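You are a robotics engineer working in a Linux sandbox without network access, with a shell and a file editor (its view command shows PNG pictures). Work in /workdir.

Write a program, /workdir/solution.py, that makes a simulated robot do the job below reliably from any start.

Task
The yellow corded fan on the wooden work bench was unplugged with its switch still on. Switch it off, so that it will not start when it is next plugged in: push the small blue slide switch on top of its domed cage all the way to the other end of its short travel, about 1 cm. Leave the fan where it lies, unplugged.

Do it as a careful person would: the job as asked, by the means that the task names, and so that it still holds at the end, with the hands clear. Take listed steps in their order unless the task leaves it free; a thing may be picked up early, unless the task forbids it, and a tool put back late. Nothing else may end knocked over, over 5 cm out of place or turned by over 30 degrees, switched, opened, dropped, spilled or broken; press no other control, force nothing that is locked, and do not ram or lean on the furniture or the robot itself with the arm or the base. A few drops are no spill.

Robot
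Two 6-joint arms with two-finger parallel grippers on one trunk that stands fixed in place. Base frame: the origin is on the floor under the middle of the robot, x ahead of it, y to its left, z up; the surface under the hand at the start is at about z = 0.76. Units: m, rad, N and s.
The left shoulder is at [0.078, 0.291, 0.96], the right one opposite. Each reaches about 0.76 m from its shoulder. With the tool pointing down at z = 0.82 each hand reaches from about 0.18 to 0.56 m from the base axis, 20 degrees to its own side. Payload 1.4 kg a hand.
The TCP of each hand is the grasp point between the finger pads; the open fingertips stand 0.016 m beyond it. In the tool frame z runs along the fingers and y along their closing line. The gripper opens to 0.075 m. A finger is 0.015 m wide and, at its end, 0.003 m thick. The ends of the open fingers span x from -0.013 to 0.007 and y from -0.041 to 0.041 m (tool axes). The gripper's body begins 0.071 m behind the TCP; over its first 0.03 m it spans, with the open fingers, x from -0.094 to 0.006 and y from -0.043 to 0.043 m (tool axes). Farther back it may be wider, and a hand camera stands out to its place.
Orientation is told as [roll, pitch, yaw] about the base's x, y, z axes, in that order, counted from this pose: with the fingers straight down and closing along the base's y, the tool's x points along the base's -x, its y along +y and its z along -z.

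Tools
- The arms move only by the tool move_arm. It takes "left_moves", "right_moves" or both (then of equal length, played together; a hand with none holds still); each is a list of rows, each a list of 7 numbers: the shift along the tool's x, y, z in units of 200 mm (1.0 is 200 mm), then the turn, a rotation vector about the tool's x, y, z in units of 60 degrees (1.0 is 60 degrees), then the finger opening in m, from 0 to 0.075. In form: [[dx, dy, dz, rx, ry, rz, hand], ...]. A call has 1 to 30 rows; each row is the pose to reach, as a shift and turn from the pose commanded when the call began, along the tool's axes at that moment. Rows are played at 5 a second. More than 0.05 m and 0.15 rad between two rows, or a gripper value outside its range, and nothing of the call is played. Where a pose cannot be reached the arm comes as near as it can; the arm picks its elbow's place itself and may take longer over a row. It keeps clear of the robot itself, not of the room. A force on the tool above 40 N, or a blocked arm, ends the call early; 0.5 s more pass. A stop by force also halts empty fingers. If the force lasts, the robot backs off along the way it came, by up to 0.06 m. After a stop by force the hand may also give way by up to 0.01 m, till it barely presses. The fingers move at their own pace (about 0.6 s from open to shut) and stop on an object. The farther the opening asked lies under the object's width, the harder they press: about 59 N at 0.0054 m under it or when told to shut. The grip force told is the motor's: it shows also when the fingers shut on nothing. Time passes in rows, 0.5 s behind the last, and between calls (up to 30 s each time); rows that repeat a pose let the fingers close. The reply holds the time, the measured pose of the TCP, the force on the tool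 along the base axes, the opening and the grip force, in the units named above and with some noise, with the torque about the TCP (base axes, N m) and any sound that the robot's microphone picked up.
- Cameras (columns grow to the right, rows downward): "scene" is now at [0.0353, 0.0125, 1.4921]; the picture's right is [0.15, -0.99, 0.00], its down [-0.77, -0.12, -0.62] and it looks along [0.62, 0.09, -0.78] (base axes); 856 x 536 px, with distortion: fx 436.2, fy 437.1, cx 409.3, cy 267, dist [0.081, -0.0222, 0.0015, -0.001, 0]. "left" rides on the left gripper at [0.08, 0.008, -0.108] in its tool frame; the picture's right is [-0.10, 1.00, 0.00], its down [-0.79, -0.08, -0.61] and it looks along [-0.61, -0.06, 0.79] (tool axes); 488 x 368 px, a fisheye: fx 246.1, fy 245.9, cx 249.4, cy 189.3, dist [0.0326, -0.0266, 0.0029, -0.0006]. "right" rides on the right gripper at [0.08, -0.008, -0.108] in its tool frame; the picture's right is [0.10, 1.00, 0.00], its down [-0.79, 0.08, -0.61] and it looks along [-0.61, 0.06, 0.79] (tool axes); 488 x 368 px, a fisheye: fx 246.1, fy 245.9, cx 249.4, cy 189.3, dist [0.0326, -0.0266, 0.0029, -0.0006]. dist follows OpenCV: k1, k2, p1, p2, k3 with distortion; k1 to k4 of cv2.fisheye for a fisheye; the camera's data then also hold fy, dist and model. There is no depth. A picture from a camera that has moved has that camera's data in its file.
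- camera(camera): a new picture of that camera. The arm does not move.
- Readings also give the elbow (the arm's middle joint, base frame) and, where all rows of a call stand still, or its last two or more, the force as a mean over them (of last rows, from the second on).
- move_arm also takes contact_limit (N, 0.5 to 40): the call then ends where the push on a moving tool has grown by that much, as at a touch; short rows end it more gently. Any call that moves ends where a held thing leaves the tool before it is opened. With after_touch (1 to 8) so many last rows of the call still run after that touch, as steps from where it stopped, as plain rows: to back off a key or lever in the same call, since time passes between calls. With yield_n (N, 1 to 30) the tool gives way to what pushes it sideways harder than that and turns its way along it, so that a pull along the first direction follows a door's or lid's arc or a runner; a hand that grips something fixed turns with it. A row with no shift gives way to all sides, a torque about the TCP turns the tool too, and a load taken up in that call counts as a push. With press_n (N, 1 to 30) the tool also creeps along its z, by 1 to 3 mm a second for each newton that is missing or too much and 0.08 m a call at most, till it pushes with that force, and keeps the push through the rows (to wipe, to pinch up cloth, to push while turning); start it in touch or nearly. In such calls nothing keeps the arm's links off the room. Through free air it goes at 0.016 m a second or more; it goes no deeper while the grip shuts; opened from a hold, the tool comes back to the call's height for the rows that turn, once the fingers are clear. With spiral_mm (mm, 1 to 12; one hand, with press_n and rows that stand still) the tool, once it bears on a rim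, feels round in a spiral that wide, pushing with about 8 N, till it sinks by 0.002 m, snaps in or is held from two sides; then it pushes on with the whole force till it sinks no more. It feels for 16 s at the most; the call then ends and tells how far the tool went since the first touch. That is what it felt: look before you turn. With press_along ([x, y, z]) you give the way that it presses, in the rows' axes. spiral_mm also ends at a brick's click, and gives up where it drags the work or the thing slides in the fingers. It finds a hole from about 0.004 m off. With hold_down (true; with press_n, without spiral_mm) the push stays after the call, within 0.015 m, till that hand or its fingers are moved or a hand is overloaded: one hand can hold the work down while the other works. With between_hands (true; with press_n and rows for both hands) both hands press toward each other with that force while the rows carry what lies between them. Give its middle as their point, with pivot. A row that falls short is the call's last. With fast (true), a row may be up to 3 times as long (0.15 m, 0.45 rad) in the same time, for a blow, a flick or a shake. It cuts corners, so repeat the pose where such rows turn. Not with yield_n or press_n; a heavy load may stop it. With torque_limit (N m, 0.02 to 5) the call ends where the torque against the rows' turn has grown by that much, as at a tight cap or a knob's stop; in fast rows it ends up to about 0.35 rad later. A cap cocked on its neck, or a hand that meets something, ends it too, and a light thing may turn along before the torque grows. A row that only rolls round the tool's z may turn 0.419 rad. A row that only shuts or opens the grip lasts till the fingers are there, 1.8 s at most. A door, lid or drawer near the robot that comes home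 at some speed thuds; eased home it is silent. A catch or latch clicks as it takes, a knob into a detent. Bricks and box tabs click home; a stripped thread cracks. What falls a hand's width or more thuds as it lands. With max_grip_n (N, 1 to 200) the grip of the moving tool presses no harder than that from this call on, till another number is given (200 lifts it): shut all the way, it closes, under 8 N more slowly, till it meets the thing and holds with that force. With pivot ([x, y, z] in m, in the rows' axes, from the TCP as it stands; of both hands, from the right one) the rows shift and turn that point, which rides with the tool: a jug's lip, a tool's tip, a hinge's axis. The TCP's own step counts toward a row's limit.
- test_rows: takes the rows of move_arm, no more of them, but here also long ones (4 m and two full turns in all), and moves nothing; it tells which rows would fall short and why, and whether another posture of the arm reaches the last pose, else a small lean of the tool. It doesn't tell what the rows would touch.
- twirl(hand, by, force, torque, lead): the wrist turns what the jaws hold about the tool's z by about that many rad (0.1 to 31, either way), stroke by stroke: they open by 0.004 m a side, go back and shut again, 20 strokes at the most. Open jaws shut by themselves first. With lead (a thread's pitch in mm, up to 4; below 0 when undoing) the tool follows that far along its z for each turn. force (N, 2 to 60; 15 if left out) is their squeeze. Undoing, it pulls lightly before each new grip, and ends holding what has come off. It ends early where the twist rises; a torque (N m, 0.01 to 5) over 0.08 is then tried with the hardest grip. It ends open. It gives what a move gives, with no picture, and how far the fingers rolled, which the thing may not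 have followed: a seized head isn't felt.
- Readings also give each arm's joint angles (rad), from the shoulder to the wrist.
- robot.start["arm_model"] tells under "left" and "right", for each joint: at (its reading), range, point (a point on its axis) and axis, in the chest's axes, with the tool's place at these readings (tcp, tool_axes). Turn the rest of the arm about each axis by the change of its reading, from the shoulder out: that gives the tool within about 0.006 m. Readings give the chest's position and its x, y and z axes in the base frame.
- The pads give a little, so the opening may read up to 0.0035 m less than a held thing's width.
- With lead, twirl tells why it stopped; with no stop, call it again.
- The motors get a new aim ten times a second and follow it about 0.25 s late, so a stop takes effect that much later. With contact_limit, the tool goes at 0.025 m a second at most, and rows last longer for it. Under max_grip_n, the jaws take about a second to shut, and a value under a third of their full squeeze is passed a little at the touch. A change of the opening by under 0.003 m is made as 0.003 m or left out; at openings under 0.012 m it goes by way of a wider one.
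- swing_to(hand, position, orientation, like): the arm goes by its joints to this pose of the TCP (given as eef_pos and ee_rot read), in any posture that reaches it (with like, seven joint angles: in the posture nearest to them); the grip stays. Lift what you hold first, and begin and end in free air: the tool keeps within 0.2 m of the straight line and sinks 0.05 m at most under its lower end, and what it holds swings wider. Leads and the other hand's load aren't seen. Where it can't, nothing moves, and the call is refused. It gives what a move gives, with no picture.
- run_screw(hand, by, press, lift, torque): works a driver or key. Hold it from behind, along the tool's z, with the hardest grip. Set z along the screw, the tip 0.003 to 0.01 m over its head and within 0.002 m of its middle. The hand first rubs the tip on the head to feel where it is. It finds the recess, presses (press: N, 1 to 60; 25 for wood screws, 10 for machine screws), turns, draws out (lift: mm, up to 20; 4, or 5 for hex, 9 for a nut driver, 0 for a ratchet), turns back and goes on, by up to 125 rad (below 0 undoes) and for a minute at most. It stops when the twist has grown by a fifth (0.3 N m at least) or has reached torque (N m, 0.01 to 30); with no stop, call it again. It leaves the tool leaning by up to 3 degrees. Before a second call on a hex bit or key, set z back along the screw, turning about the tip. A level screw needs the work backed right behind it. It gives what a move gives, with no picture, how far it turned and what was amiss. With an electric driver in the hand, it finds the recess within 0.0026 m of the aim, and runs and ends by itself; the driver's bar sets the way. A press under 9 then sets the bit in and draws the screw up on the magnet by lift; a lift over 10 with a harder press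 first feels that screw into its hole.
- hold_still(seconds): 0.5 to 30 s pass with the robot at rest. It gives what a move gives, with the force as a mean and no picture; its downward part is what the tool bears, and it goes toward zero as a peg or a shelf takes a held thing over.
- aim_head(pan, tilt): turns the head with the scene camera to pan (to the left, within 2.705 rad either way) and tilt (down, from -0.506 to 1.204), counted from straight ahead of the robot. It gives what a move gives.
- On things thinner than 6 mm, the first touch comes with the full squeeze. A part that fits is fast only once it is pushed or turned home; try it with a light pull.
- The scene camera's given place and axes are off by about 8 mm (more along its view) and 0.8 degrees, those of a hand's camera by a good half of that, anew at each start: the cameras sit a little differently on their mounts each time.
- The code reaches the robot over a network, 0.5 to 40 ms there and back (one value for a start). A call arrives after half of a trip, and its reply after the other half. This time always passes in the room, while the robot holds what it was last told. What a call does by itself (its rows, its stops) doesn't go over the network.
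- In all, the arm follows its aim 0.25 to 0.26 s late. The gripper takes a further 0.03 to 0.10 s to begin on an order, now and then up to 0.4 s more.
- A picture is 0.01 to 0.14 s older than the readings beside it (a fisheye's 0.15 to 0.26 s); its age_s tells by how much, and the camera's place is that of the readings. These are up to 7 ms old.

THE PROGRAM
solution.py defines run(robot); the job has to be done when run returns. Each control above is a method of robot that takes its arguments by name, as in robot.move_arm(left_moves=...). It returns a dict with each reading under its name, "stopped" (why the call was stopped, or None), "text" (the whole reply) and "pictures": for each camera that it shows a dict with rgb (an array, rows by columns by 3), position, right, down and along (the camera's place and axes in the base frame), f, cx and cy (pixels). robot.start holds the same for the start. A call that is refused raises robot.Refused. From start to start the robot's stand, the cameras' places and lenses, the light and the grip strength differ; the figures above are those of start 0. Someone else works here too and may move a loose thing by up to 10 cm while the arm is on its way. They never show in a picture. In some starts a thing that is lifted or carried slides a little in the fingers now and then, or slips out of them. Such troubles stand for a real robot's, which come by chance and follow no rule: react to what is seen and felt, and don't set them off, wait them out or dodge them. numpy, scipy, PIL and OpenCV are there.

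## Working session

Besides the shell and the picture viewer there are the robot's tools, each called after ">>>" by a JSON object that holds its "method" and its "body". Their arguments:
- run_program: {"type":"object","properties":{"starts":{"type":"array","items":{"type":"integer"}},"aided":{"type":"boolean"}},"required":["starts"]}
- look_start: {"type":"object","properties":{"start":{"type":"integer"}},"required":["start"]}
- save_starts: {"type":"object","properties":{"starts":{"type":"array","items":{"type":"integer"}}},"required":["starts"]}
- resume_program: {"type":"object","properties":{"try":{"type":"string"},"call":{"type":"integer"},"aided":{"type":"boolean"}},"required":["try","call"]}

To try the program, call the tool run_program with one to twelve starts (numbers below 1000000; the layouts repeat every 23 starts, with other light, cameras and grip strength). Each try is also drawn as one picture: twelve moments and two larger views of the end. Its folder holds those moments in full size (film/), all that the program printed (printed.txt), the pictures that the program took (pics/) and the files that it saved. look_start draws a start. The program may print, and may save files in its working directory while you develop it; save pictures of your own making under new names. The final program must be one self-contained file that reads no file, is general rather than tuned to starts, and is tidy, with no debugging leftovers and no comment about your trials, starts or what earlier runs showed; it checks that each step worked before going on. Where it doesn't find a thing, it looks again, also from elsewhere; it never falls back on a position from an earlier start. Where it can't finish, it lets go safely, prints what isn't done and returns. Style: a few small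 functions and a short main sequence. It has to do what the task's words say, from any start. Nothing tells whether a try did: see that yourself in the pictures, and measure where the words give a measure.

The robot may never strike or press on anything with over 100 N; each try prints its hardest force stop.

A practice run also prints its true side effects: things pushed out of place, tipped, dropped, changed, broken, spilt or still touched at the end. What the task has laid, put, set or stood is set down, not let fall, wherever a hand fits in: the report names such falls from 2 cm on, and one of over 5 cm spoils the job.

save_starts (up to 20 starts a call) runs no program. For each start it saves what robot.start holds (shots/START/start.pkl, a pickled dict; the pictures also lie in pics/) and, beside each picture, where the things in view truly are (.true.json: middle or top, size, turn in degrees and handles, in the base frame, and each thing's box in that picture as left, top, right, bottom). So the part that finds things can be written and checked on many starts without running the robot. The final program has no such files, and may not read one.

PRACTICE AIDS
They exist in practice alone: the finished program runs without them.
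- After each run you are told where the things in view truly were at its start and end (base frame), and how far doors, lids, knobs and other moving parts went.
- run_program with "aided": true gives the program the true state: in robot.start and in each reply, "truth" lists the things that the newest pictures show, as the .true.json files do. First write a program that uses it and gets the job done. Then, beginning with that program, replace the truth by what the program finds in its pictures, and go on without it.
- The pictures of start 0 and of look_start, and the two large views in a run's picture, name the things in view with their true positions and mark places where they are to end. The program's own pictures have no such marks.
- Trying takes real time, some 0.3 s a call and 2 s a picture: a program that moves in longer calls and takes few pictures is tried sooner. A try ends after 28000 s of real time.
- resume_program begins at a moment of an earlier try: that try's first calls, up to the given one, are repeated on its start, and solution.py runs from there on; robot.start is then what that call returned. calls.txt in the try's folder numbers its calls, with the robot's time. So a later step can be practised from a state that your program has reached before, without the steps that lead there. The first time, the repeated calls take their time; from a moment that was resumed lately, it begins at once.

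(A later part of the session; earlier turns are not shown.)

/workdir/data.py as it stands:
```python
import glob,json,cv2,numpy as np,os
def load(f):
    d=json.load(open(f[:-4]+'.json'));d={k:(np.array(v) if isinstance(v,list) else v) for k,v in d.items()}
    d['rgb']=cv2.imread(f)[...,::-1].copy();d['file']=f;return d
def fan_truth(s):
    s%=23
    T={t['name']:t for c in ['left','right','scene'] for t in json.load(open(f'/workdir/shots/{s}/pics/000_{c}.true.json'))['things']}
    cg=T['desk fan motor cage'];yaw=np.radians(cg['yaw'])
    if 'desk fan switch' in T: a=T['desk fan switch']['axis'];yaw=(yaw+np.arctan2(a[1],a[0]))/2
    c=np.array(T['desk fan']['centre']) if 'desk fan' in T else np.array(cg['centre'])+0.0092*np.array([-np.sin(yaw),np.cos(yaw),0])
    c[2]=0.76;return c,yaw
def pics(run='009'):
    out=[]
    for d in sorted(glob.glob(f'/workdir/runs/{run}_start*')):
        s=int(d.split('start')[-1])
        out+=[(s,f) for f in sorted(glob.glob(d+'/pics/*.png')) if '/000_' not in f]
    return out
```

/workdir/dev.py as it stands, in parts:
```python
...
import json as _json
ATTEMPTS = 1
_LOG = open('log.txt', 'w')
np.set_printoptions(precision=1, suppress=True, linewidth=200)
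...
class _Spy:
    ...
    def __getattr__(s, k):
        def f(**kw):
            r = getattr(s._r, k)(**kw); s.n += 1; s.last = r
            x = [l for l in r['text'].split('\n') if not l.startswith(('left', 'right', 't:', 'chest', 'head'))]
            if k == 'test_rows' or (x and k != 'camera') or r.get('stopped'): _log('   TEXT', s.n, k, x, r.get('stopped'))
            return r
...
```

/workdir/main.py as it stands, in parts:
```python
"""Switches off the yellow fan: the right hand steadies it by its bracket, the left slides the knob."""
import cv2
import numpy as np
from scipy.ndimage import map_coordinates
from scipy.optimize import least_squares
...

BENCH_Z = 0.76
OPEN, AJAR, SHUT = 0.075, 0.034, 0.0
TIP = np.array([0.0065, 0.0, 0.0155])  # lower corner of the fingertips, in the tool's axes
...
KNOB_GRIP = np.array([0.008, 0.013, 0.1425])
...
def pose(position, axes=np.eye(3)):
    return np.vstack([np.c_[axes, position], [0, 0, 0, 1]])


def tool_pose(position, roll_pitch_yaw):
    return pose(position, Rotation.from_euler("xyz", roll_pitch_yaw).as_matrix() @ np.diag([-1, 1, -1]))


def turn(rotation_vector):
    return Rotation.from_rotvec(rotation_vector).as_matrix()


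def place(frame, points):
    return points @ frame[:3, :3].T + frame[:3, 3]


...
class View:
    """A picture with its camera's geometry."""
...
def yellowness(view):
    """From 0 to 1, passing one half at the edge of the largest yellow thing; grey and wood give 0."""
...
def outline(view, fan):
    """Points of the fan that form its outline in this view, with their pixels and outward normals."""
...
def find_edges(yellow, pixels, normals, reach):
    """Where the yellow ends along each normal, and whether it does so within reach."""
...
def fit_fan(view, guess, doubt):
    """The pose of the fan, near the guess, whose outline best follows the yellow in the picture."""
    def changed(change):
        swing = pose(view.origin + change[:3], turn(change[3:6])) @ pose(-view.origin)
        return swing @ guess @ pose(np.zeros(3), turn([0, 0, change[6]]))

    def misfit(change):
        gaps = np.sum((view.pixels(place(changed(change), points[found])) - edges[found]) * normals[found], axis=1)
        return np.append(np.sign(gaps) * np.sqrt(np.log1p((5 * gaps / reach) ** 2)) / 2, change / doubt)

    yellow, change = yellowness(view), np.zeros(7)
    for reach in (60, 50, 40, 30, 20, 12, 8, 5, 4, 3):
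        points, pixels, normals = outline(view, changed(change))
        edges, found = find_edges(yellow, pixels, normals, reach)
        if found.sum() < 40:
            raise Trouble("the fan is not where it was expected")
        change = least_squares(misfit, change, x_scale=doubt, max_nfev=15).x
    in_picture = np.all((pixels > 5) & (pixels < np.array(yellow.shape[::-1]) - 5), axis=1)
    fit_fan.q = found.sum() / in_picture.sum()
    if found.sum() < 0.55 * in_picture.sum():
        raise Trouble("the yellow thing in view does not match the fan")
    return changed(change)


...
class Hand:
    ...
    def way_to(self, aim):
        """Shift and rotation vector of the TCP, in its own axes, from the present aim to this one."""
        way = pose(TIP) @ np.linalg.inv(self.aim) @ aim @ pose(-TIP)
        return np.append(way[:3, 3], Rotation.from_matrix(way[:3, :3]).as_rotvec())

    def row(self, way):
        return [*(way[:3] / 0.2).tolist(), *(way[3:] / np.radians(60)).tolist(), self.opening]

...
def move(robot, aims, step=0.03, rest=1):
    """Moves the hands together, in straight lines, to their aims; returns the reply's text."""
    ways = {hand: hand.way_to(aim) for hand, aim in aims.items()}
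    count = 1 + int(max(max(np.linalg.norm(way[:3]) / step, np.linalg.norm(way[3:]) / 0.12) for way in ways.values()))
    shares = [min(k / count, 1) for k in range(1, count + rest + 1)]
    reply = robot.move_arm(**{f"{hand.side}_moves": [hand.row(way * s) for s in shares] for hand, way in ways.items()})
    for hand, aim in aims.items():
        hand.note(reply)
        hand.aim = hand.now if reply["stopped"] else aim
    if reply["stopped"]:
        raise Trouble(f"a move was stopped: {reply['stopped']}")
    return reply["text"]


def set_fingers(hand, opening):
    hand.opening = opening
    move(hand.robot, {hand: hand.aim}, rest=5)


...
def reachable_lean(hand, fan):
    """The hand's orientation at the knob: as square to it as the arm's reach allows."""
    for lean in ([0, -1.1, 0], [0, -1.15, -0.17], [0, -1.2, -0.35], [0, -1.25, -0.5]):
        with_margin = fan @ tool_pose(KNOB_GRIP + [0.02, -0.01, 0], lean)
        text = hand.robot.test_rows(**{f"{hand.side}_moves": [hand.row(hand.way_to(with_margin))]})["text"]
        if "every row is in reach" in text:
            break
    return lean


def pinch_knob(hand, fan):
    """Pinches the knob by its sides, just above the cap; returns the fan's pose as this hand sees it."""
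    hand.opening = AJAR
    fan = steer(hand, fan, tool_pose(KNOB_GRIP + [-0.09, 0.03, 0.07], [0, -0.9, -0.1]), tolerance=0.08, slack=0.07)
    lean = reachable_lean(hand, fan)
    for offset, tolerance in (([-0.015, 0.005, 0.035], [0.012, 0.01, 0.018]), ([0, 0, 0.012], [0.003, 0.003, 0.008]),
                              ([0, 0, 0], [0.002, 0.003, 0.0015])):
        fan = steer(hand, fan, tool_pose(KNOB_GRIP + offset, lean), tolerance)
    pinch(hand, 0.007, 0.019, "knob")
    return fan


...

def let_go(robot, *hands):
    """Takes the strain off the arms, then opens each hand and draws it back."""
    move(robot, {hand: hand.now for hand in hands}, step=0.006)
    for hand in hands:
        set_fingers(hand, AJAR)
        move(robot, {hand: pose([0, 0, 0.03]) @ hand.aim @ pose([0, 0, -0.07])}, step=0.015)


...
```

```bash
cd /workdir && sed -n 50,66p runs/013_start8/calls.txt | cut -c1-250; cp solution.py solution_keep.py; cat > solution.py <<'EOF'
def run(robot):
    print(robot.start["text"])
    print([k for k in robot.start])
    print(robot.test_rows(left_moves=[[0,0,0,0,0,0,0.034],[0,0,-0.1,0,0,0,0.034],[0,-0.2,-0.1,0,0,0,0.034]])["text"])
    print(robot.test_rows(left_moves=[[0,0.2,0,0,0,0,0.034],[0.1,0.2,-0.3,0,0,0,0.034]])["text"])
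EOF
```

```text
50 49.5 s move_arm
51 50.2 s move_arm
52 50.9 s move_arm
53 51.6 s move_arm
54 52.4 s move_arm
55 53.0 s move_arm
56 53.9 s move_arm
57 55.8 s move_arm
58 56.8 s move_arm
59 58.7 s move_arm
60 60.8 s move_arm
61 63.5 s move_arm
62 64.5 s aim_head
63 65.5 s hold_still
64 65.5 s camera
```

>>> {"method": "resume_program", "body": {"try": "013_start8", "call": 58, "aided": true}}

```text
start 8: the program ran to its end; ended at 57 s after 2 calls; force stops 0; side effects: fan back is still touched; picture: runs/014_start8/film.png
truly, at the start (base frame, m): desk fan switch middle [0.647, 0.033, 0.905], slid to 0.012 (shut 0.0, open 0.012); tester screwdriver middle [0.573, 0.208, 0.768], turned -8.0 degrees; desk fan motor cage middle [0.642, 0.009, 0.843], turned 2.0 degrees; paint brush middle [0.571, 0.316, 0.768], turned 7.0 degrees; spares drawer middle [0.422, -0.285, 0.644], slid to 0.0 (shut 0.0, open 0.32); desk fan cord middle [0.633, -0.26, 0.784]; desk fan impeller middle [0.642, 0.019, 0.797], turned to -0.0 degrees (shut 0.0, open 360.0); desk fan plug middle [0.642, -0.263, 0.767], turned 102.0 degrees; desk fan middle [0.642, 0.019, 0.776], turned 2.0 degrees
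truly, at the end (base frame, m): desk fan switch middle [0.647, 0.032, 0.905], slid to 0.012 (shut 0.0, open 0.012); desk fan motor cage middle [0.642, 0.009, 0.843], turned 3.0 degrees; desk fan screw 4 middle [0.569, -0.061, 0.792], turned 3.0 degrees; desk fan impeller middle [0.641, 0.018, 0.797], turned to -0.1 degrees (shut 0.0, open 360.0); desk fan middle [0.641, 0.018, 0.776], turned 3.0 degrees; desk fan screw 1 middle [0.562, 0.091, 0.792], turned 3.0 degrees; desk fan cord middle [0.633, -0.26, 0.784]; desk fan plug middle [0.642, -0.263, 0.767], turned 102.0 degrees; tester screwdriver middle [0.573, 0.208, 0.768], turned -8.0 degrees; screw dish middle [0.754, 0.233, 0.772], turned -88.0 degrees; paint brush middle [0.571, 0.316, 0.768], turned 7.0 degrees; spares drawer middle [0.422, -0.285, 0.644], slid to 0.0 (shut 0.0, open 0.32); spray bottle middle [0.788, 0.404, 0.895], turned -68.0 degrees; spray bottle trigger middle [0.774, 0.438, 0.985], turned to -0.0 degrees (shut 0.0, open 20.0)
truly, parts that move: desk fan switch slides from 0 (shut) to 12 (open) mm: 12 at the start, 11.9 to 12 on the way, 12 at the end; spares drawer slides from 0 (shut) to 320 (open) mm: 0 at the start, 0 to 0 on the way, 0 at the end; desk fan impeller turns from 0 (shut) to 360 (open) degrees: -0 at the start, -0.1 to -0 on the way, -0.1 at the end; spray bottle trigger turns from 0 (shut) to 20 (open) degrees: -0 at the start, -0 to -0 on the way, -0 at the end
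t: 56.8
left_eef_pos: [0.636, 0.0307, 0.9144]
left_ee_rot: [-0.113, -1.094, 0.23]
left_wrist_force: [5.9, -2.5, -1.4]
left_ft_torque: [-0.02, -0.03, -0.05]
left_finger_gap: 0.0344
left_finger_force: 0.1
left_joint angles: [0.559, 0.869, 0.0, 1.187, 0.091, 2.149, 0.398]
left_elbow: [0.2478, 0.183, 1.1301]
left hand out of reach, approached as far as the arm can: row 2 (row 2: the arm would meet the other arm; short by 0.016 m and 0.0 rad)
right_eef_pos: [0.5811, -0.0828, 0.8915]
right_ee_rot: [-0.005, -0.939, 0.018]
right_wrist_force: [0.4, 0.5, -0.6]
right_ft_torque: [-0.12, 0.01, 0.03]
right_finger_gap: 0.0076
right_finger_force: 56.9
right_joint angles: [0.482, 0.637, 0.0, 1.581, 0.04, 1.948, 0.29]
right_elbow: [0.217, -0.2179, 1.1719]
left joints allow a turn about the tool's z of: [0.0, -1.571]
chest position: [-0.0, -0.0001, 0.96]
chest axes: [[1.0, 0.0, 0.0], [0.0, 1.0, 0.0], [0.0, 0.0, 1.0]]
head pan, tilt: [0.0, 0.799]
stops so far: 1
['stopped', 'text', 't', 'left_eef_pos', 'left_ee_rot', 'left_wrist_force', 'left_ft_torque', 'left_finger_gap', 'left_finger_force', 'left_joint angles', 'left_elbow', 'left hand out of reach, approached as far as the arm can', 'right_eef_pos', 'right_ee_rot', 'right_wrist_force', 'right_ft_torque', 'right_finger_gap', 'right_finger_force', 'right_joint angles', 'right_elbow', "left joints allow a turn about the tool's z of", 'chest position', 'chest axes', 'head pan, tilt', 'stops so far', 'truth', 'pictures', 'arm_model']
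left hand would fall short: row 2, 3 (row 2: the arm would meet the other arm; short by 0.021 m and 0.0 rad; no clear posture reaches the last pose from here; it does with the tool turned by [-0.122, -0.035, -0.227] rad about the base axes)
every row is in reach
```

```bash
cd /workdir && ls shots | sort -n | tr '\n' ' '; python3 - <<'EOF'
import json,glob,os
for s in sorted(map(int,os.listdir('shots'))):
    f=glob.glob(f'shots/{s}/pics/*scene*.true.json') or glob.glob(f'shots/{s}/*scene*.true.json')
    T=json.load(open(f[0]))
    T=T if isinstance(T,list) else T.get('things',T)
    d={t['name']:t for t in T}
    print(s,d['desk fan']['centre'] if 'desk fan' in d else None,d.get('desk fan',{}).get('yaw'),d.get('desk fan switch',{}).get('centre'))
EOF
```

```text
0 1 2 3 4 5 6 7 8 9 10 11 12 13 14 15 16 17 18 19 20 21 22 0 [0.64, -0.009, 0.776] -3.0 [0.647, 0.004, 0.905]
1 [0.636, -0.125, 0.776] -6.0 [0.643, -0.112, 0.905]
2 [0.609, -0.009, 0.776] 3.0 [0.614, 0.006, 0.905]
3 [0.635, 0.065, 0.776] 5.0 [0.64, 0.08, 0.905]
4 [0.621, -0.01, 0.776] 5.0 [0.626, 0.004, 0.905]
5 [0.646, -0.018, 0.776] -1.0 [0.652, -0.004, 0.905]
6 [0.648, 0.088, 0.776] 6.0 [0.652, 0.102, 0.905]
7 None None [0.657, -0.012, 0.905]
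8 [0.642, 0.019, 0.776] 2.0 [0.647, 0.033, 0.905]
9 [0.63, 0.093, 0.776] 7.0 [0.635, 0.107, 0.905]
10 [0.64, -0.13, 0.776] -7.0 [0.647, -0.117, 0.905]
11 [0.625, 0.013, 0.776] 5.0 [0.63, 0.028, 0.905]
12 [0.648, 0.048, 0.776] 2.0 None
13 None None [0.653, -0.031, 0.905]
14 [0.612, -0.014, 0.776] -2.0 [0.619, 0.0, 0.905]
15 [0.617, -0.037, 0.776] 3.0 [0.622, -0.023, 0.905]
16 [0.629, 0.052, 0.776] 6.0 [0.633, 0.067, 0.905]
17 None None [0.661, -0.021, 0.905]
18 [0.629, -0.069, 0.776] -3.0 [0.636, -0.056, 0.905]
19 None None [0.651, 0.064, 0.905]
20 [0.613, -0.037, 0.776] 0.0 [0.619, -0.023, 0.905]
21 [0.607, -0.076, 0.776] -7.0 [0.615, -0.063, 0.905]
22 [0.622, 0.049, 0.776] 6.0 [0.626, 0.063, 0.905]
```

```bash
cd /workdir && cp main.py main_v1.py && python3 - <<'EOF'
s=open('main.py').read()
def rep(a,b):
    global s
    assert s.count(a)==1,a
    s=s.replace(a,b)
rep('''import cv2
import numpy as np
''','''from contextlib import suppress

import cv2
import numpy as np
''')
rep('''BENCH_Z = 0.76
''','''ATTEMPTS = 4
BENCH_Z = 0.76
''')
rep('''    fit_fan.q = found.sum() / in_picture.sum()
''','')
rep('''        hand.aim = hand.now if reply["stopped"] else aim
''','''        fell_short = reply["stopped"] or f"{hand.side} hand out of reach" in reply["text"]
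        hand.aim = hand.now if fell_short else aim
''')
rep('''def set_fingers(hand, opening):
    hand.opening = opening
    move(hand.robot, {hand: hand.aim}, rest=5)
''','''def set_fingers(hand, opening):
    hand.opening = opening
    move(hand.robot, {hand: hand.aim}, rest=5)
''')
rep('''    """The hand's orientation at the knob: as square to it as the arm's reach allows."""
    for lean in ([0, -1.1, 0], [0, -1.15, -0.17], [0, -1.2, -0.35], [0, -1.25, -0.5]):
        with_margin = fan @ tool_pose(KNOB_GRIP + [0.02, -0.01, 0], lean)
        text = hand.robot.test_rows(**{f"{hand.side}_moves": [hand.row(hand.way_to(with_margin))]})["text"]
        if "every row is in reach" in text:
            break
    return lean
''','''    """The hand's orientation at the knob: as square to it as its reach and the other wrist allow."""
    for lean in ([0, -1.1, -0.2], [0, -1.2, -0.35], [0, -1.25, -0.5]):
        rows = [hand.row(hand.way_to(fan @ tool_pose(KNOB_GRIP + margin, lean)))
                for margin in ([0.02, -0.01, 0], [-0.03, -0.02, 0])]
        if "every row is in reach" in hand.robot.test_rows(**{f"{hand.side}_moves": rows})["text"]:
            break
    return lean
''')
rep('[-0.09, 0.03, 0.07], [0, -0.9, -0.1])','[-0.09, 0.04, 0.07], [0, -0.9, -0.2])')
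rep('''def let_go(robot, *hands):
    """Takes the strain off the arms, then opens each hand and draws it back."""
    move(robot, {hand: hand.now for hand in hands}, step=0.006)
    for hand in hands:
        set_fingers(hand, AJAR)
        move(robot, {hand: pose([0, 0, 0.03]) @ hand.aim @ pose([0, 0, -0.07])}, step=0.015)
''','''def let_go(robot, left, right):
    """Takes the strain off the arms, opens the hands and draws them back, up and apart."""
    with suppress(Trouble):
        move(robot, {hand: hand.now for hand in (left, right)}, step=0.006)
    for hand in (left, right):
        with suppress(Trouble):
            set_fingers(hand, AJAR)
    move(robot, {hand: pose([0, 0.01 * side, 0.03]) @ hand.aim @ pose([0, 0, -0.07])
                 for hand, side in ((left, 1), (right, -1))}, step=0.015)
''')
open('main.py','w').write(s)
d=open('dev.py').read()
d=d.replace("ATTEMPTS = 1\n","")
d=d.replace("if not l.startswith(('left', 'right', 't:', 'chest', 'head'))]","if not l.startswith(('left_', 'right_', 'left joints', 'right joints', 't:', 'chest', 'head'))]")
open('dev.py','w').write(d)
open('build.py','w').write('''s=open('main.py').read()
s=s.replace("    if found.sum() < 0.55 *","    fit_fan.q = found.sum() / in_picture.sum()\\n    if found.sum() < 0.55 *")
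open('solution.py','w').write(s+open('dev.py').read())
''')
EOF
python3 build.py && python3 -c "import ast;ast.parse(open('solution.py').read())" && grep -n "fit_fan.q" solution.py | head -2
```

```text
177:    fit_fan.q = found.sum() / in_picture.sum()
428:    _log('LOOK', hand.robot.n, hand.side[0], 'tip', rel[:3, 3] * 1000, _e(rel), 'q %.2f' % fit_fan.q, 'shift', (place(f, KNOB_ON) - place(fan, KNOB_ON)) * 1000, _truth(hand.robot.last))
```

>>> {"method": "run_program", "body": {"starts": [8,9,13,17,19,21]}}

```text
start 8: the program ran to its end; ended at 70 s after 70 calls; force stops 0; side effects: none; picture: runs/015_start8/film.png
truly, at the start (base frame, m): desk fan switch middle [0.647, 0.033, 0.905], slid to 0.012 (shut 0.0, open 0.012); tester screwdriver middle [0.573, 0.208, 0.768], turned -8.0 degrees; desk fan motor cage middle [0.642, 0.009, 0.843], turned 2.0 degrees; paint brush middle [0.571, 0.316, 0.768], turned 7.0 degrees; spares drawer middle [0.422, -0.285, 0.644], slid to 0.0 (shut 0.0, open 0.32); desk fan cord middle [0.633, -0.26, 0.784]; desk fan impeller middle [0.642, 0.019, 0.797], turned to -0.0 degrees (shut 0.0, open 360.0); desk fan plug middle [0.642, -0.263, 0.767], turned 102.0 degrees; desk fan middle [0.642, 0.019, 0.776], turned 2.0 degrees
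truly, at the end (base frame, m): desk fan switch middle [0.635, 0.033, 0.905], slid to 0.0 (shut 0.0, open 0.012); tester screwdriver middle [0.573, 0.208, 0.768], turned -8.0 degrees; paint brush middle [0.571, 0.316, 0.768], turned 7.0 degrees; desk fan cord middle [0.633, -0.26, 0.784]; spares drawer middle [0.422, -0.285, 0.644], slid to 0.0 (shut 0.0, open 0.32); dust cloth middle [0.558, 0.493, 0.761], its own corners [[0.445, 0.584, 0.761], [0.464, 0.389, 0.761], [0.662, 0.407, 0.761], [0.643, 0.602, 0.761]], 100% lying open; desk fan screw 4 middle [0.568, -0.06, 0.792], turned 2.0 degrees; desk fan plug middle [0.642, -0.263, 0.767], turned 102.0 degrees; sponge middle [0.563, -0.545, 0.776]
truly, parts that move: desk fan switch slides from 0 (shut) to 12 (open) mm: 12 at the start, -0 to 12 on the way, 0 at the end; spares drawer slides from 0 (shut) to 320 (open) mm: 0 at the start, 0 to 0 on the way, 0 at the end; desk fan impeller turns from 0 (shut) to 360 (open) degrees: -0 at the start, -0 to -0 on the way, 0 at the end; spray bottle trigger turns from 0 (shut) to 20 (open) degrees: -0 at the start, -0 to -0 on the way, -0 at the end
The fan's switch is off.

start 9: the program ran to its end; ended at 66 s after 62 calls; force stops 0; side effects: none; picture: runs/015_start9/film.png
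truly, at the start (base frame, m): desk fan switch middle [0.635, 0.107, 0.905], slid to 0.012 (shut 0.0, open 0.012); tester screwdriver middle [0.547, 0.276, 0.768], turned -3.0 degrees; desk fan motor cage middle [0.632, 0.083, 0.843], turned 7.0 degrees; paint brush middle [0.536, 0.384, 0.768], turned 12.0 degrees; desk fan impeller middle [0.63, 0.093, 0.797], turned to -0.0 degrees (shut 0.0, open 360.0); desk fan middle [0.63, 0.093, 0.776], turned 7.0 degrees; spares drawer middle [0.435, -0.227, 0.644], slid to 0.0 (shut 0.0, open 0.32)
truly, at the end (base frame, m): desk fan switch middle [0.622, 0.107, 0.905], slid to 0.0 (shut 0.0, open 0.012); tester screwdriver middle [0.547, 0.276, 0.768], turned -3.0 degrees; paint brush middle [0.536, 0.384, 0.768], turned 12.0 degrees; spares drawer middle [0.435, -0.227, 0.644], slid to 0.0 (shut 0.0, open 0.32); sponge middle [0.596, -0.475, 0.776]; desk fan motor cage middle [0.631, 0.085, 0.843], turned 7.0 degrees; desk fan cord middle [0.643, -0.186, 0.784]; dust cloth middle [0.51, 0.559, 0.761], its own corners [[0.39, 0.64, 0.761], [0.424, 0.447, 0.761], [0.62, 0.481, 0.761], [0.585, 0.674, 0.761]], 100% lying open; desk fan impeller middle [0.63, 0.094, 0.797], turned to -0.1 degrees (shut 0.0, open 360.0); desk fan plug middle [0.653, -0.188, 0.767], turned 107.0 degrees; desk fan screw 4 middle [0.563, 0.01, 0.792], turned 7.0 degrees
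truly, parts that move: desk fan switch slides from 0 (shut) to 12 (open) mm: 12 at the start, -0 to 12 on the way, 0 at the end; desk fan impeller turns from 0 (shut) to 360 (open) degrees: -0 at the start, -0.1 to -0 on the way, -0.1 at the end; spares drawer slides from 0 (shut) to 320 (open) mm: 0 at the start, 0 to 0 on the way, 0 at the end; spray bottle trigger turns from 0 (shut) to 20 (open) degrees: -0 at the start, -0 to -0 on the way, -0 at the end
The fan's switch is off.

start 13: the program ran to its end; ended at 60 s after 56 calls; force stops 0; side effects: none; picture: runs/015_start13/film.png
truly, at the start (base frame, m): desk fan switch middle [0.653, -0.031, 0.905], slid to 0.012 (shut 0.0, open 0.012); tester screwdriver middle [0.582, 0.145, 0.768], turned -9.0 degrees; desk fan motor cage middle [0.647, -0.054, 0.843], turned 1.0 degrees; tool drawer middle [0.411, 0.245, 0.644], slid to 0.0 (shut 0.0, open 0.32)
truly, at the end (base frame, m): desk fan switch middle [0.64, -0.03, 0.905], slid to 0.0 (shut 0.0, open 0.012); paint brush middle [0.581, 0.254, 0.768], turned 6.0 degrees; tester screwdriver middle [0.582, 0.145, 0.768], turned -9.0 degrees; desk fan screw 4 middle [0.572, -0.122, 0.792], turned 1.0 degrees; dust cloth middle [0.572, 0.431, 0.761], its own corners [[0.46, 0.523, 0.761], [0.476, 0.328, 0.761], [0.674, 0.343, 0.761], [0.658, 0.538, 0.761]], 100% lying open; desk fan cord middle [0.633, -0.324, 0.784]; tool drawer middle [0.411, 0.245, 0.644], slid to 0.0 (shut 0.0, open 0.32); spares drawer middle [0.422, -0.345, 0.644], slid to 0.0 (shut 0.0, open 0.32); desk fan plug middle [0.642, -0.327, 0.767], turned 101.0 degrees; desk fan motor cage middle [0.647, -0.053, 0.843], turned 1.0 degrees
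truly, parts that move: desk fan switch slides from 0 (shut) to 12 (open) mm: 12 at the start, -0 to 12 on the way, 0 at the end; tool drawer slides from 0 (shut) to 320 (open) mm: 0 at the start, 0 to 0 on the way, 0 at the end; spares drawer slides from 0 (shut) to 320 (open) mm: 0 at the start, 0 to 0 on the way, 0 at the end; desk fan impeller turns from 0 (shut) to 360 (open) degrees: -0 at the start, -0 to -0 on the way, -0 at the end; spray bottle trigger turns from 0 (shut) to 20 (open) degrees: -0 at the start, -0 to -0 on the way, -0 at the end
The fan's switch is off.

start 17: the program ran to its end; ended at 77 s after 79 calls; force stops 0; side effects: none; picture: runs/015_start17/film.png
truly, at the start (base frame, m): desk fan switch middle [0.661, -0.021, 0.905], slid to 0.012 (shut 0.0, open 0.012); tester screwdriver middle [0.589, 0.155, 0.768], turned -9.0 degrees; desk fan motor cage middle [0.655, -0.044, 0.843], turned 1.0 degrees; paint brush middle [0.588, 0.264, 0.768], turned 6.0 degrees
truly, at the end (base frame, m): desk fan switch middle [0.649, -0.02, 0.905], slid to 0.0 (shut 0.0, open 0.012); paint brush middle [0.588, 0.264, 0.768], turned 6.0 degrees; tester screwdriver middle [0.589, 0.155, 0.768], turned -9.0 degrees; dust cloth middle [0.578, 0.441, 0.761], its own corners [[0.466, 0.533, 0.761], [0.483, 0.337, 0.761], [0.68, 0.353, 0.761], [0.664, 0.548, 0.761]], 100% lying open; desk fan screw 4 middle [0.58, -0.111, 0.792], turned 1.0 degrees; tool drawer middle [0.418, 0.255, 0.644], slid to 0.0 (shut 0.0, open 0.32); desk fan cord middle [0.642, -0.313, 0.784]; spares drawer middle [0.431, -0.335, 0.644], slid to 0.0 (shut 0.0, open 0.32); desk fan plug middle [0.651, -0.316, 0.767], turned 101.0 degrees
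truly, parts that move: desk fan switch slides from 0 (shut) to 12 (open) mm: 12 at the start, -0 to 12 on the way, 0 at the end; tool drawer slides from 0 (shut) to 320 (open) mm: 0 at the start, 0 to 0 on the way, 0 at the end; spares drawer slides from 0 (shut) to 320 (open) mm: 0 at the start, 0 to 0 on the way, 0 at the end; desk fan impeller turns from 0 (shut) to 360 (open) degrees: -0 at the start, -0 to -0 on the way, 0 at the end; spray bottle trigger turns from 0 (shut) to 20 (open) degrees: -0 at the start, -0 to -0 on the way, -0 at the end
The fan's switch is off.

start 19: the program ran to its end; ended at 84 s after 86 calls; force stops 0; side effects: none; picture: runs/015_start19/film.png
truly, at the start (base frame, m): desk fan switch middle [0.651, 0.064, 0.905], slid to 0.012 (shut 0.0, open 0.012); tester screwdriver middle [0.567, 0.234, 0.768], turned -4.0 degrees; paint brush middle [0.557, 0.342, 0.768], turned 11.0 degrees; desk fan motor cage middle [0.647, 0.04, 0.843], turned 6.0 degrees; desk fan impeller middle [0.646, 0.05, 0.797], turned to -0.0 degrees (shut 0.0, open 360.0)
truly, at the end (base frame, m): desk fan switch middle [0.639, 0.064, 0.905], slid to 0.0 (shut 0.0, open 0.012); tester screwdriver middle [0.567, 0.234, 0.768], turned -4.0 degrees; paint brush middle [0.557, 0.342, 0.768], turned 11.0 degrees; dust cloth middle [0.534, 0.518, 0.761], its own corners [[0.416, 0.602, 0.761], [0.447, 0.408, 0.761], [0.642, 0.438, 0.761], [0.612, 0.632, 0.761]], 100% lying open; spares drawer middle [0.446, -0.267, 0.644], slid to 0.0 (shut 0.0, open 0.32); desk fan cord middle [0.654, -0.229, 0.784]; sponge middle [0.602, -0.518, 0.776]; desk fan plug middle [0.664, -0.231, 0.767], turned 106.0 degrees; desk fan motor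 cage middle [0.647, 0.042, 0.843], turned 5.0 degrees
truly, parts that move: desk fan switch slides from 0 (shut) to 12 (open) mm: 12 at the start, -0 to 12 on the way, 0 at the end; desk fan impeller turns from 0 (shut) to 360 (open) degrees: -0 at the start, -0 to -0 on the way, -0 at the end; spares drawer slides from 0 (shut) to 320 (open) mm: 0 at the start, 0 to 0 on the way, 0 at the end; spray bottle trigger turns from 0 (shut) to 20 (open) degrees: -0 at the start, -0 to -0 on the way, -0 at the end
The fan's switch is off.

start 21: the program ran to its end; ended at 70 s after 69 calls; force stops 0; side effects: none; picture: runs/015_start21/film.png
truly, at the start (base frame, m): desk fan switch middle [0.615, -0.063, 0.905], slid to 0.012 (shut 0.0, open 0.012); desk fan motor cage middle [0.606, -0.085, 0.843], turned -7.0 degrees; tester screwdriver middle [0.568, 0.121, 0.768], turned -17.0 degrees; desk fan cord middle [0.556, -0.35, 0.784]; desk fan impeller middle [0.607, -0.076, 0.797], turned to -0.0 degrees (shut 0.0, open 360.0); desk fan middle [0.607, -0.076, 0.776], turned -7.0 degrees; desk fan plug middle [0.564, -0.354, 0.767], turned 93.0 degrees; tool drawer middle [0.412, 0.244, 0.644], slid to 0.0 (shut 0.0, open 0.32); paint brush middle [0.583, 0.229, 0.768], turned -2.0 degrees
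truly, at the end (base frame, m): desk fan switch middle [0.604, -0.061, 0.905], slid to 0.0 (shut 0.0, open 0.012); desk fan cord middle [0.556, -0.35, 0.784]; desk fan screw 4 middle [0.523, -0.14, 0.792], turned -8.0 degrees; desk fan plug middle [0.564, -0.354, 0.767], turned 93.0 degrees; paint brush middle [0.583, 0.229, 0.768], turned -2.0 degrees; tester screwdriver middle [0.568, 0.121, 0.768], turned -17.0 degrees; desk fan motor cage middle [0.607, -0.085, 0.843], turned -8.0 degrees; dust cloth middle [0.597, 0.406, 0.761], its own corners [[0.499, 0.512, 0.761], [0.488, 0.316, 0.761], [0.686, 0.305, 0.761], [0.697, 0.5, 0.761]], 100% lying open; tool drawer middle [0.412, 0.244, 0.644], slid to 0.0 (shut 0.0, open 0.32); sponge middle [0.443, -0.621, 0.776]; desk fan impeller middle [0.609, -0.075, 0.797], turned to 0.2 degrees (shut 0.0, open 360.0); desk fan middle [0.609, -0.075, 0.776], turned -8.0 degrees
truly, parts that move: desk fan switch slides from 0 (shut) to 12 (open) mm: 12 at the start, -0 to 12 on the way, 0 at the end; desk fan impeller turns from 0 (shut) to 360 (open) degrees: -0 at the start, -0 to 0.2 on the way, 0.2 at the end; tool drawer slides from 0 (shut) to 320 (open) mm: 0 at the start, 0 to 0 on the way, 0 at the end; spray bottle trigger turns from 0 (shut) to 20 (open) degrees: -0 at the start, -0 to -0 on the way, -0 at the end
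The fan's switch is off.
```

```bash
cd /workdir && python3 summ.py 015; python3 clr.py 015; cut -c1-200 runs/015_start19/log.txt
```

```text
015_start8 | r n5 [ -55.  -105.2  104.2] q0.88 g7.6 off7 F8 | l n9 [  9.2  10.4 142. ] q0.79 g13.2 off22 F17 | steps 9 lean ['-0.2'] moved [-0.4  0.2] -0.1 tr ['0.91', '-0.01'] ["'heard: click'"]
015_start9 | r n5 [ -53.2 -103.9  103.7] q0.87 g7.7 off8 F9 | l n6 [  9.9  13.5 142. ] q0.79 g12.6 off24 F11 | steps 10 lean ['-0.2'] moved [-0.7  1.3] -0.2 tr ['0.99', '0.04'] ["'heard: click'"]
015_start13 | r n4 [ -53.1 -104.9  103. ] q0.90 g7.7 off6 F6 | l n5 [  8.3  12.3 141.9] q0.84 g13.0 off19 F19 | steps 10 lean ['-0.2'] moved [-1.4  1.3] 0.3 tr ['1.06', '-0.04'] ["'heard: click'"]
015_start17 | r n5 [ -53.9 -105.7  103.4] q0.89 g7.8 off8 F5 | l n12 [  7.6  13.1 142.4] q0.75 g12.2 off23 F14 | steps 9 lean ['-0.2'] moved [-0.2  0.7] -0.6 tr ['1.09', '0.09'] ["'heard: click'"]
015_start19 | r n5 [ -53.8 -105.2  100.6] q0.93 g7.8 off8 F8 | l n15 [  7.6  13.  142.2] q0.65 g12.9 off21 F11 | steps 7 lean ['-0.2'] moved [-0.4  1.2] -0.2 tr ['1.06', '-0.03'] ["'heard: click'"]
015_start21 | r n4 [ -53.  -105.2  103.8] q0.89 g7.7 off11 F8 | l n10 [  7.7  15.  142.3] q0.77 g11.9 off22 F14 | steps 8 lean ['-0.2'] moved [1.  0.8] -1.1 tr ['0.99', '0.03'] ["'heard: click'"]
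runs/015_start8 L [653.6  31.5 899.8] [ -6.3 -63.2  -4. ] R [588.9 -83.1 876.9] [ -0.7 -53.9   0.7] min 129 at 3.0 3.0 wrists 129
runs/015_start9 L [636.  101.3 911.6] [  2.4 -65.9  -5.9] R [586.  -10.1 880.3] [  1.6 -54.9   6.5] min 119 at 3.0 3.0 wrists 119
runs/015_start13 L [663.1 -28.2 891.9] [ -0.1 -60.5  -9.4] R [ 598.5 -155.1  852.2] [  1.9 -47.2  -0.9] min 137 at 3.0 3.0 wrists 137
runs/015_start17 L [659.9 -26.8 915.9] [-16.9 -66.1   7.4] R [ 603.5 -140.6  868.5] [  1.6 -51.2   0.6] min 136 at 5.0 4.9 wrists 139
runs/015_start19 L [654.   56.5 910.7] [-14.2 -62.3   9. ] R [604.3 -60.9 860. ] [ -2.1 -50.1   8.5] min 132 at 3.2 3.0 wrists 132
runs/015_start21 L [606.4 -75.5 925.5] [-16.6 -65.5   1.3] R [ 542.  -175.8  861.3] [ -5.3 -49.1  -1.1] min 114 at 3.4 3.0 wrists 114
 move 5 l now [ 329.5  299.9 1030.8] [  0.2 -28.2 -11.7] aim-now [ 0.5  0.1 -0.8] [-0.2 -0.5  0.2] F [ 1.4 -1.1  0.8] gap 75.1 q3 1.81
 move 5 r now [ 327.9 -300.7 1030.2] [ -0.3 -28.3  11.4] aim-now [ 2.1  0.7 -0.2] [ 0.3 -0.3  0.1] F [1.6 0.9 1.6] gap 75.1 q3 1.82
SURVEY [650.8  29.5 774.2] yaw 5.9 q 1.00 travel 1.06 
 move 9 r now [506.4 -90.3 947.8] [ -0.5 -43.3   6.7] aim-now [ 2.7  1.9 -1.7] [-0.  -0.7 -0.2] F [-3.9 -3.7  0.3] gap 34.3 q3 1.59
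LOOK 11 r tip [-151.5 -126.9  190.3] [  1.5 -43.3  -1.9] q 0.97 shift [ -8.   22.7 -19.9] 
 move 12 r now [568.1 -63.6 874. ] [ -1.7 -51.1   7.9] aim-now [ 1.5  2.9 -0.8] [-0.6 -0.   0.9] F [-2.5 -2.8  1.2] gap 34.3 q3 1.61
LOOK 14 r tip [ -88.1 -106.4  115.3] [  0.8 -51.3  -1. ] q 0.95 shift [1.6 0.1 0.7] 
 move 15 r now [593.2 -56.2 868.6] [ -2.2 -51.1   8.7] aim-now [ 1.1 -0.4 -4.9] [-0.9  0.9  1. ] F [-5.  -1.9  0.4] gap 34.3 q3 1.46
LOOK 17 r tip [-64.1 -98.4 110.5] [  0.1 -51.2  -0. ] q 0.93 shift [ 2.2 -3.4  0.2] 
 move 18 r now [595.9 -61.8 865.8] [ -2.5 -50.2   9. ] aim-now [ 0.2 -1.3 -6.3] [-0.7  0.8  0.7] F [-5.5 -2.5  0. ] gap 34.3 q3 1.44
LOOK 20 r tip [ -61.3 -104.   107.2] [ -0.2 -50.2   0.4] q 0.93 shift [-0.6 -0.4  0.4] 
 move 21 r now [603.6 -61.8 859.7] [ -2.6 -50.    9. ] aim-now [ 0.9 -1.4 -4.4] [-0.3  0.4  0.3] F [-7.6 -4.4  0.3] gap 34.3 q3 1.40
LOOK 23 r tip [ -53.8 -105.2  100.6] [  0.2 -50.8   0.2] q 0.93 shift [ 1.3  0.8 -0.7] 
 move 24 r now [604.3 -61.5 860. ] [ -2.5 -50.1   8.8] aim-now [ 0.1 -1.7 -4.7] [-0.5  0.5  0.5] F [-5.6 -3.   0.9] gap 7.8 q3 1.40
 move 25 l now [558.4  78.7 987.8] [ -0.8 -52.6  -5.3] aim-now [ 3.  -3.  -3.5] [-0.3 -0.3  0.6] F [-5.2  4.  -1.3] gap 34.3 q3 1.44
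LOOK 27 l tip [-84.6  42.5 221.3] [  7.6 -51.  -20.9] q 0.94 shift [ 0.  12.2 -4.7] 
   TEXT 28 test_rows ['every row is in reach'] None
LEAN [0, -1.1, -0.2]
 move 29 l now [637.8  58.5 944.5] [-11.8 -63.2   7.8] aim-now [ 4.6  1.  -1.6] [-0.9 -0.5  1.4] F [-4.7  2.  -0.8] gap 34.3 q3 1.41
LOOK 31 l tip [ -5.8  11.6 176.2] [  1.5 -61.4 -12.1] q 0.65 shift [-3.1  1.7 -1. ] 
 move 32 l now [655.5  59.8 927.5] [-15.7 -65.1  11.5] aim-now [ 1.2  0.7 -6. ] [ 0.5 -0.1 -0.6] F [-3.   0.7  0.4] gap 34.3 q3 1.41
LOOK 34 l tip [  4.9   7.8 160.8] [  2.1 -63.2  -7.6] q 0.69 shift [ 6.7  4.7 -2.4] 
 move 35 l now [659.6  63.5 919.1] [-18.  -65.9   8. ] aim-now [ 0.2  1.6 -4.4] [ 0.9  0.3 -1.2] F [ 1.4 -1.2  1. ] gap 34.3 q3 1.46
LOOK 37 l tip [ 19.9  14.8 149.6] [ -2.1 -61.1 -10.7] q 0.83 shift [-10.7  -3.    2.6] 
 move 38 l now [650.1  63.4 911.5] [-15.6 -66.8   6.7] aim-now [-2.3 -0.5  7.4] [-0.5 -0.8  0.6] F [ 6.1 -1.9 -1.1] gap 34.3 q3 1.53
LOOK 40 l tip [  9.4  18.7 142.1] [ -0.2 -65.9 -15.6] q 0.73 shift [ 1.1 -2.3  1.3] 
 move 41 l now [648.   60.  926.3] [-13.7 -64.3   8.9] aim-now [-1.  -1.6  5.6] [-0.5 -0.1  0.7] F [-3.9  2.5 -2.1] gap 34.3 q3 1.43
LOOK 43 l tip [  0.6  15.4 158.1] [  0.5 -65.7 -10.6] q 0.70 shift [ 5.9 -0.7 -1.6] 
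 move 44 l now [653.6  55.9 934.6] [-13.9 -62.8   7.8] aim-now [ 0.9  0.5 -6.3] [ 0.5  0.9 -0.4] F [-5.9  2.1 -1.2] gap 34.3 q3 1.34
LOOK 46 l tip [  7.8   7.2 166.7] [ -0.2 -61.5 -11.4] q 0.70 shift [-1.7  2.1 -1. ] 
 move 47 l now [655.3  58.9 924.1] [-15.  -63.8   8.9] aim-now [-0.9  2.  -8.5] [ 1.1  0.5 -0.8] F [-1.6  0.5  1.9] gap 34.3 q3 1.39
LOOK 49 l tip [  5.2  10.5 156.9] [ -0.9 -65.4  -9.9] q 0.72 shift [ 3.8  1.4 -0.4] 
 move 50 l now [656.6  61.3 909.8] [-13.9 -62.1   7.1] aim-now [-0.1  0.9 -9. ] [ 1.8  0.9 -1.6] F [-4.8  1.3  0.8] gap 34.3 q3 1.38
LOOK 52 l tip [ 12.4  13.2 142.2] [ -1.3 -62.7 -13. ] q 0.82 shift [-5.1 -0.1  0.7] 
 move 53 l now [655.9  63.9 910.6] [-12.3 -62.4   8.1] aim-now [-3.6 -2.6 -9.3] [ 1.4  1.1 -1. ] F [2.  1.  0.1] gap 34.3 q3 1.37
LOOK 55 l tip [  7.8  19.1 143.1] [  0.5 -63.8  -9.2] q 0.84 shift [ 4.4 -2.4  0.2] 
 move 56 l now [655.   58.8 910.1] [-11.9 -61.8   6. ] aim-now [-1.9 -3.6 -8.8] [ 0.7  1.1 -1.4] F [-3.4  1.9  1.2] gap 34.3 q3 1.35
LOOK 58 l tip [  4.8  14.  142.9] [  0.5 -63.4  -9.9] q 0.78 shift [ 1.5  0.2 -0.6] 
 move 59 l now [656.   53.9 910.1] [-12.8 -61.6   4.2] aim-now [ 0.3  0.5 -9.3] [ 1.1  1.1 -1.2] F [-10.4   5.1   0.5] gap 34.3 q3 1.35
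LOOK 61 l tip [ 12.6   9.3 143. ] [ -0.5 -62.2 -15.3] q 0.79 shift [-7.   0.  -0.1] 
 move 62 l now [655.3  58.  910.4] [-12.8 -61.8   8.1] aim-now [ -4.2  -0.7 -10.3] [ 1.5  0.8 -1. ] F [ 1.8 -0.3  0.7] gap 34.3 q3 1.35
LOOK 64 l tip [ 11.8  13.3 143.3] [ -0.  -62.5 -11.8] q 0.81 shift [ 0.3 -1.1  0.2] 
 move 65 l now [656.5  57.4 910.5] [-13.7 -63.2   9.8] aim-now [ -9.  -1. -11.] [ 2.2  1.8 -2.2] F [ 5.8 -1.5  1.3] gap 34.3 q3 1.37
LOOK 67 l tip [ 10.1  12.5 143.2] [ -0.1 -65.1  -9.4] q 0.86 shift [2.8 0.5 0. ] 
 move 68 l now [654.5  57.7 910. ] [-12.9 -62.4   8.2] aim-now [ -9.1  -1.1 -11.2] [ 2.1  2.8 -3.3] F [ 0.7  0.2 -0.3] gap 34.3 q3 1.37
LOOK 70 l tip [  7.6  13.  142.2] [ -0.1 -63.2  -9.3] q 0.78 shift [0.5 0.2 0.5] 
 move 71 l now [654.3  56.8 910.6] [-13.9 -62.1   8.5] aim-now [ -8.9  -0.3 -11.8] [ 3.1  2.5 -3.6] F [ 1.1 -0.7  0.3] gap 12.9 q3 1.37
 move 72 l now [654.   56.5 910.7] [-14.2 -62.3   9. ] aim-now [-11.7  -0.2 -11.8] [ 3.4  2.7 -4.1] F [ 2.6 -0.5 -0.2] gap 12.9 q3 1.37
 move 72 r now [604.3 -60.9 860. ] [ -2.1 -50.1   8.5] aim-now [ 0.2 -2.3 -4.7] [-0.9  0.5  0.8] F [-7.  -2.8  0.8] gap 7.8 q3 1.40
 move 73 l now [653.9  56.4 911. ] [-14.6 -62.5   9.7] aim-now [-14.6  -0.1 -12.1] [ 4.   3.1 -5.2] F [ 8.9 -3.8  0.5] gap 12.9 q3 1.38
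 move 73 r now [604.5 -61.3 860.1] [ -2.1 -50.1   8.5] aim-now [-0.  -2.5 -4.8] [-1.3  0.5  1. ] F [-2.2 -1.3  1.7] gap 7.8 q3 1.40
 move 74 l now [653.   56.1 910.7] [-14.8 -62.6   9.7] aim-now [-16.7   0.3 -12.2] [ 4.7  3.6 -6.2] F [ 4.9 -1.9 -0.2] gap 12.9 q3 1.38
 move 74 r now [604.4 -61.3 860. ] [ -2.1 -50.1   8.5] aim-now [-0.1 -2.6 -4.8] [-1.7  0.5  1.2] F [-4.4 -2.2  0.1] gap 7.8 q3 1.40
 move 75 l now [649.5  56.2 910.7] [-14.  -62.1   8.7] aim-now [-16.2   0.4 -12.2] [ 4.6  3.6 -6.1] F [ 3.6 -3.   0.5] gap 12.9 q3 1.39
 move 75 r now [603.9 -60.7 860.1] [ -2.2 -50.    8.5] aim-now [ 0.3 -3.4 -4.9] [-2.   0.4  1.4] F [-7.6 -2.8  0.8] gap 7.8 q3 1.40
 move 76 l now [644.3  56.2 910.7] [-13.1 -61.6   7.8] aim-now [-14.    0.2 -12.1] [ 3.8  3.1 -5.4] F [ 5.5 -2.8 -0.3] gap 12.9 q3 1.41
 move 76 r now [603.8 -60.6 860.2] [ -2.2 -50.    8.5] aim-now [ 0.8 -4.3 -5.1] [-2.3  0.4  1.7] F [-2.5 -1.2  0.4] gap 7.8 q3 1.40
   TEXT 77 move_arm ['heard: click'] None
 move 77 l now [641.8  55.9 911. ] [-14.1 -62.1   8.7] aim-now [-14.5  -0.2 -12.3] [ 4.1  3.1 -5.7] F [ 9.6 -5.6  0. ] gap 12.9 q3 1.44
 move 77 r now [603.7 -60.9 860. ] [ -2.2 -49.9   8.4] aim-now [ 1.5 -4.9 -5.1] [-2.7  0.2  2. ] F [-1.9  0.8  2.5] gap 7.8 q3 1.40
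 move 78 l now [641.7  55.8 911. ] [-14.7 -62.4   9.3] aim-now [-17.3  -0.8 -12.3] [ 4.9  3.4 -6.4] F [ 9.2 -5.3 -0.4] gap 12.9 q3 1.45
 move 78 r now [603.6 -60.8 859.9] [ -2.2 -49.9   8.5] aim-now [ 2.2 -5.7 -5. ] [-3.   0.1  2.3] F [-6.4 -3.6  1.7] gap 7.8 q3 1.40
 move 79 l now [642.9  58.1 910.8] [-15.  -62.6  10.1] aim-now [-1.3 -2.3  0.2] [ 0.3  0.2 -0.9] F [-3.9  1.8 -0.9] gap 12.9 q3 1.45
 move 79 r now [603.5 -60.3 860.3] [ -1.9 -49.9   8.3] aim-now [ 0.1 -0.4 -0.4] [-0.3 -0.   0.2] F [-0.4  0.9  0.4] gap 7.8 q3 1.40
 move 80 l now [642.9  57.  911.3] [-15.1 -62.7  10.2] aim-now [-1.2 -1.3 -0.3] [ 0.4  0.3 -0.9] F [-1.7  0.1 -0.2] gap 34.0 q3 1.45
 move 81 r now [603.5 -60.3 860.3] [ -1.9 -49.9   8.3] aim-now [ 0.1 -0.4 -0.4] [-0.3 -0.   0.2] F [0.3 0.  0.6] gap 33.7 q3 1.40
 move 82 l now [583.5  74.  968.9] [-14.2 -62.3   8.6] aim-now [-3.9 -0.3  3.5] [-0.5 -0.1  0.7] F [ 5.3 -2.3  2.6] gap 34.0 q3 1.67
 move 82 r now [555.8 -74.2 929.8] [ -2.  -49.8   8.6] aim-now [-5.6 -1.8  5.1] [-0.2 -0.1 -0.1] F [ 4.7  2.  -0.5] gap 33.7 q3 1.54
 move 83 l now [ 331.6  300.5 1025.9] [ -0.1 -28.2 -11.3] aim-now [-1.6 -0.5  4.1] [ 0.1 -0.5 -0.2] F [-0.7 -0.8 -1.8] gap 34.0 q3 1.83
 move 83 r now [ 329.6 -299.1 1023.2] [ -0.1 -27.9  11.2] aim-now [ 0.4 -0.9  6.8] [ 0.1 -0.7  0.3] F [-0.7  1.1 -2.4] gap 33.7 q3 1.84
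SURVEY [650.4  30.7 773.9] yaw 5.7 q 1.00 travel -0.03 
```

```bash
cd /workdir && ls runs/015_start19/pics | tr '\n' ' '; cat t7.py | head -60; cat runs/015_start19/pics/$(ls runs/015_start19/pics | grep left.json | sed -n 5p)
```

```text
000_left.json 000_left.png 000_right.json 000_right.png 000_scene.json 000_scene.png 002_left.json 002_left.png 004_right.json 004_right.png 009_scene.json 009_scene.png 012_right.json 012_right.png 016_right.json 016_right.png 019_right.json 019_right.png 023_right.json 023_right.png 026_right.json 026_right.png 031_left.json 031_left.png 036_left.json 036_left.png 039_left.json 039_left.png 043_left.json 043_left.png 046_left.json 046_left.png 050_left.json 050_left.png 053_left.json 053_left.png 057_left.json 057_left.png 060_left.json 060_left.png 064_left.json 064_left.png 067_left.json 067_left.png 071_left.json 071_left.png 074_left.json 074_left.png 077_left.json 077_left.png 081_left.json 081_left.png 100_scene.json 100_scene.png import main as m,numpy as np,time
from data import *
np.set_printoptions(precision=1,suppress=True,linewidth=160)
rng=np.random.default_rng(0);bad=0;t=time.time();n=0
for s,f in pics():
    v=m.View(load(f));c,yaw=fan_truth(s);T=m.pose(c,m.turn([0,0,yaw]))
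    if 'scene' in f:
        mid=np.argwhere(m.yellowness(v)>.5).mean(0)[::-1];o=[]
        for y in (0,-.5,.5):
            g=m.pose(v.at_height(mid,.82)-[0,0,.06],m.turn([0,0,y]))
            try: F=m.fit_fan(v,g,m.SCENE_DOUBT);o.append(f'{(F[:3,3]-c)*1000} {np.degrees(np.arctan2(F[1,0],F[0,0])-yaw):.1f} q{m.fit_fan.q:.2f} tr {m.knob_travel(v,F):.2f}')
            except m.Trouble as e: o.append(str(e))
        print(s,(g[:3,3]-c)*1000,o)
    else:
        F=m.fit_fan(v,T,m.HAND_DOUBT);q=m.fit_fan.q
        for k in range(2):
            d=rng.normal(size=3)*[.015,.015,.01];n+=1
            try:
                G=m.fit_fan(v,m.pose(d)@T,m.HAND_DOUBT);e=np.linalg.norm(m.place(G,m.KNOB_ON)-m.place(F,m.KNOB_ON))*1000
                if e>2: print(f,d*1000,'err',e,q,m.fit_fan.q)
            except m.Trouble as e: print(f,d*1000,e,m.fit_fan.q)
print(n,time.time()-t)
{"position": [0.5131, 0.0724, 0.9102], "right": [0.0876, 0.9959, -0.0239], "down": [-0.2357, 0.0441, 0.9708], "along": [0.9679, -0.0795, 0.2385], "f": 246.1, "cx": 249.4, "cy": 189.3, "fy": 245.9, "dist": [0.0326, -0.0266, 0.0029, -0.0006], "model": "fisheye", "age_s": 0.187}
```

```bash
cd /workdir && cat data.py; cat > ov.py <<'EOF'
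import sys,json,glob,numpy as np,cv2,re
from PIL import Image
import main as m
from data import load
np.set_printoptions(precision=1,suppress=True,linewidth=200)
d=sys.argv[1];c=np.array(eval(sys.argv[2]));yaw=np.radians(float(sys.argv[3]));names=sys.argv[4:]
F=m.pose(c,m.turn([0,0,yaw]));out=[]
for n in names:
    v=m.View(load(f'{d}/pics/{n}.png'));F=m.fit_fan(v,F,m.HAND_DOUBT)
    y=m.yellowness(v);p,px,nn=m.outline(v,F);e,f=m.find_edges(y,px,nn,3)
    S=2
    im=cv2.resize(np.clip(v.rgb*1.3,0,255).astype(np.uint8),None,fx=S,fy=S,interpolation=cv2.INTER_CUBIC)
    ym=cv2.resize(np.dstack([y*255]*3).astype(np.uint8),None,fx=S,fy=S,interpolation=cv2.INTER_CUBIC)
    for I in (im,ym):
        for a,ok in zip(px,f): cv2.circle(I,tuple(int(x) for x in (a+.5)*S-.5),1,(0,255,0) if ok else (255,0,0),-1)
    out.append(np.vstack([im[::-1,::-1][200:,130:850],ym[::-1,::-1][200:,130:850]]))
    print(n,m.place(F,m.KNOB_ON)*1000,f.mean())
Image.fromarray(np.hstack(out)).save('ov.png')
EOF
python3 ov.py runs/015_start19 "[0.646,0.05,0.76]" 6 039_left 043_left 071_left
```

```text
import glob,json,cv2,numpy as np,os
def load(f):
    d=json.load(open(f[:-4]+'.json'));d={k:(np.array(v) if isinstance(v,list) else v) for k,v in d.items()}
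    d['rgb']=cv2.imread(f)[...,::-1].copy();d['file']=f;return d
def fan_truth(s):
    s%=23
    T={t['name']:t for c in ['left','right','scene'] for t in json.load(open(f'/workdir/shots/{s}/pics/000_{c}.true.json'))['things']}
    cg=T['desk fan motor cage'];yaw=np.radians(cg['yaw'])
    if 'desk fan switch' in T: a=T['desk fan switch']['axis'];yaw=(yaw+np.arctan2(a[1],a[0]))/2
    c=np.array(T['desk fan']['centre']) if 'desk fan' in T else np.array(cg['centre'])+0.0092*np.array([-np.sin(yaw),np.cos(yaw),0])
    c[2]=0.76;return c,yaw
def pics(run='009'):
    out=[]
    for d in sorted(glob.glob(f'/workdir/runs/{run}_start*')):
        s=int(d.split('start')[-1])
        out+=[(s,f) for f in sorted(glob.glob(d+'/pics/*.png')) if '/000_' not in f]
    return out
039_left [641.4  60.2 907.8] 0.3333333333333333
043_left [630.3  59.1 910.1] 0.35514018691588783
071_left [630.6  57.2 909.7] 0.39545454545454545
```

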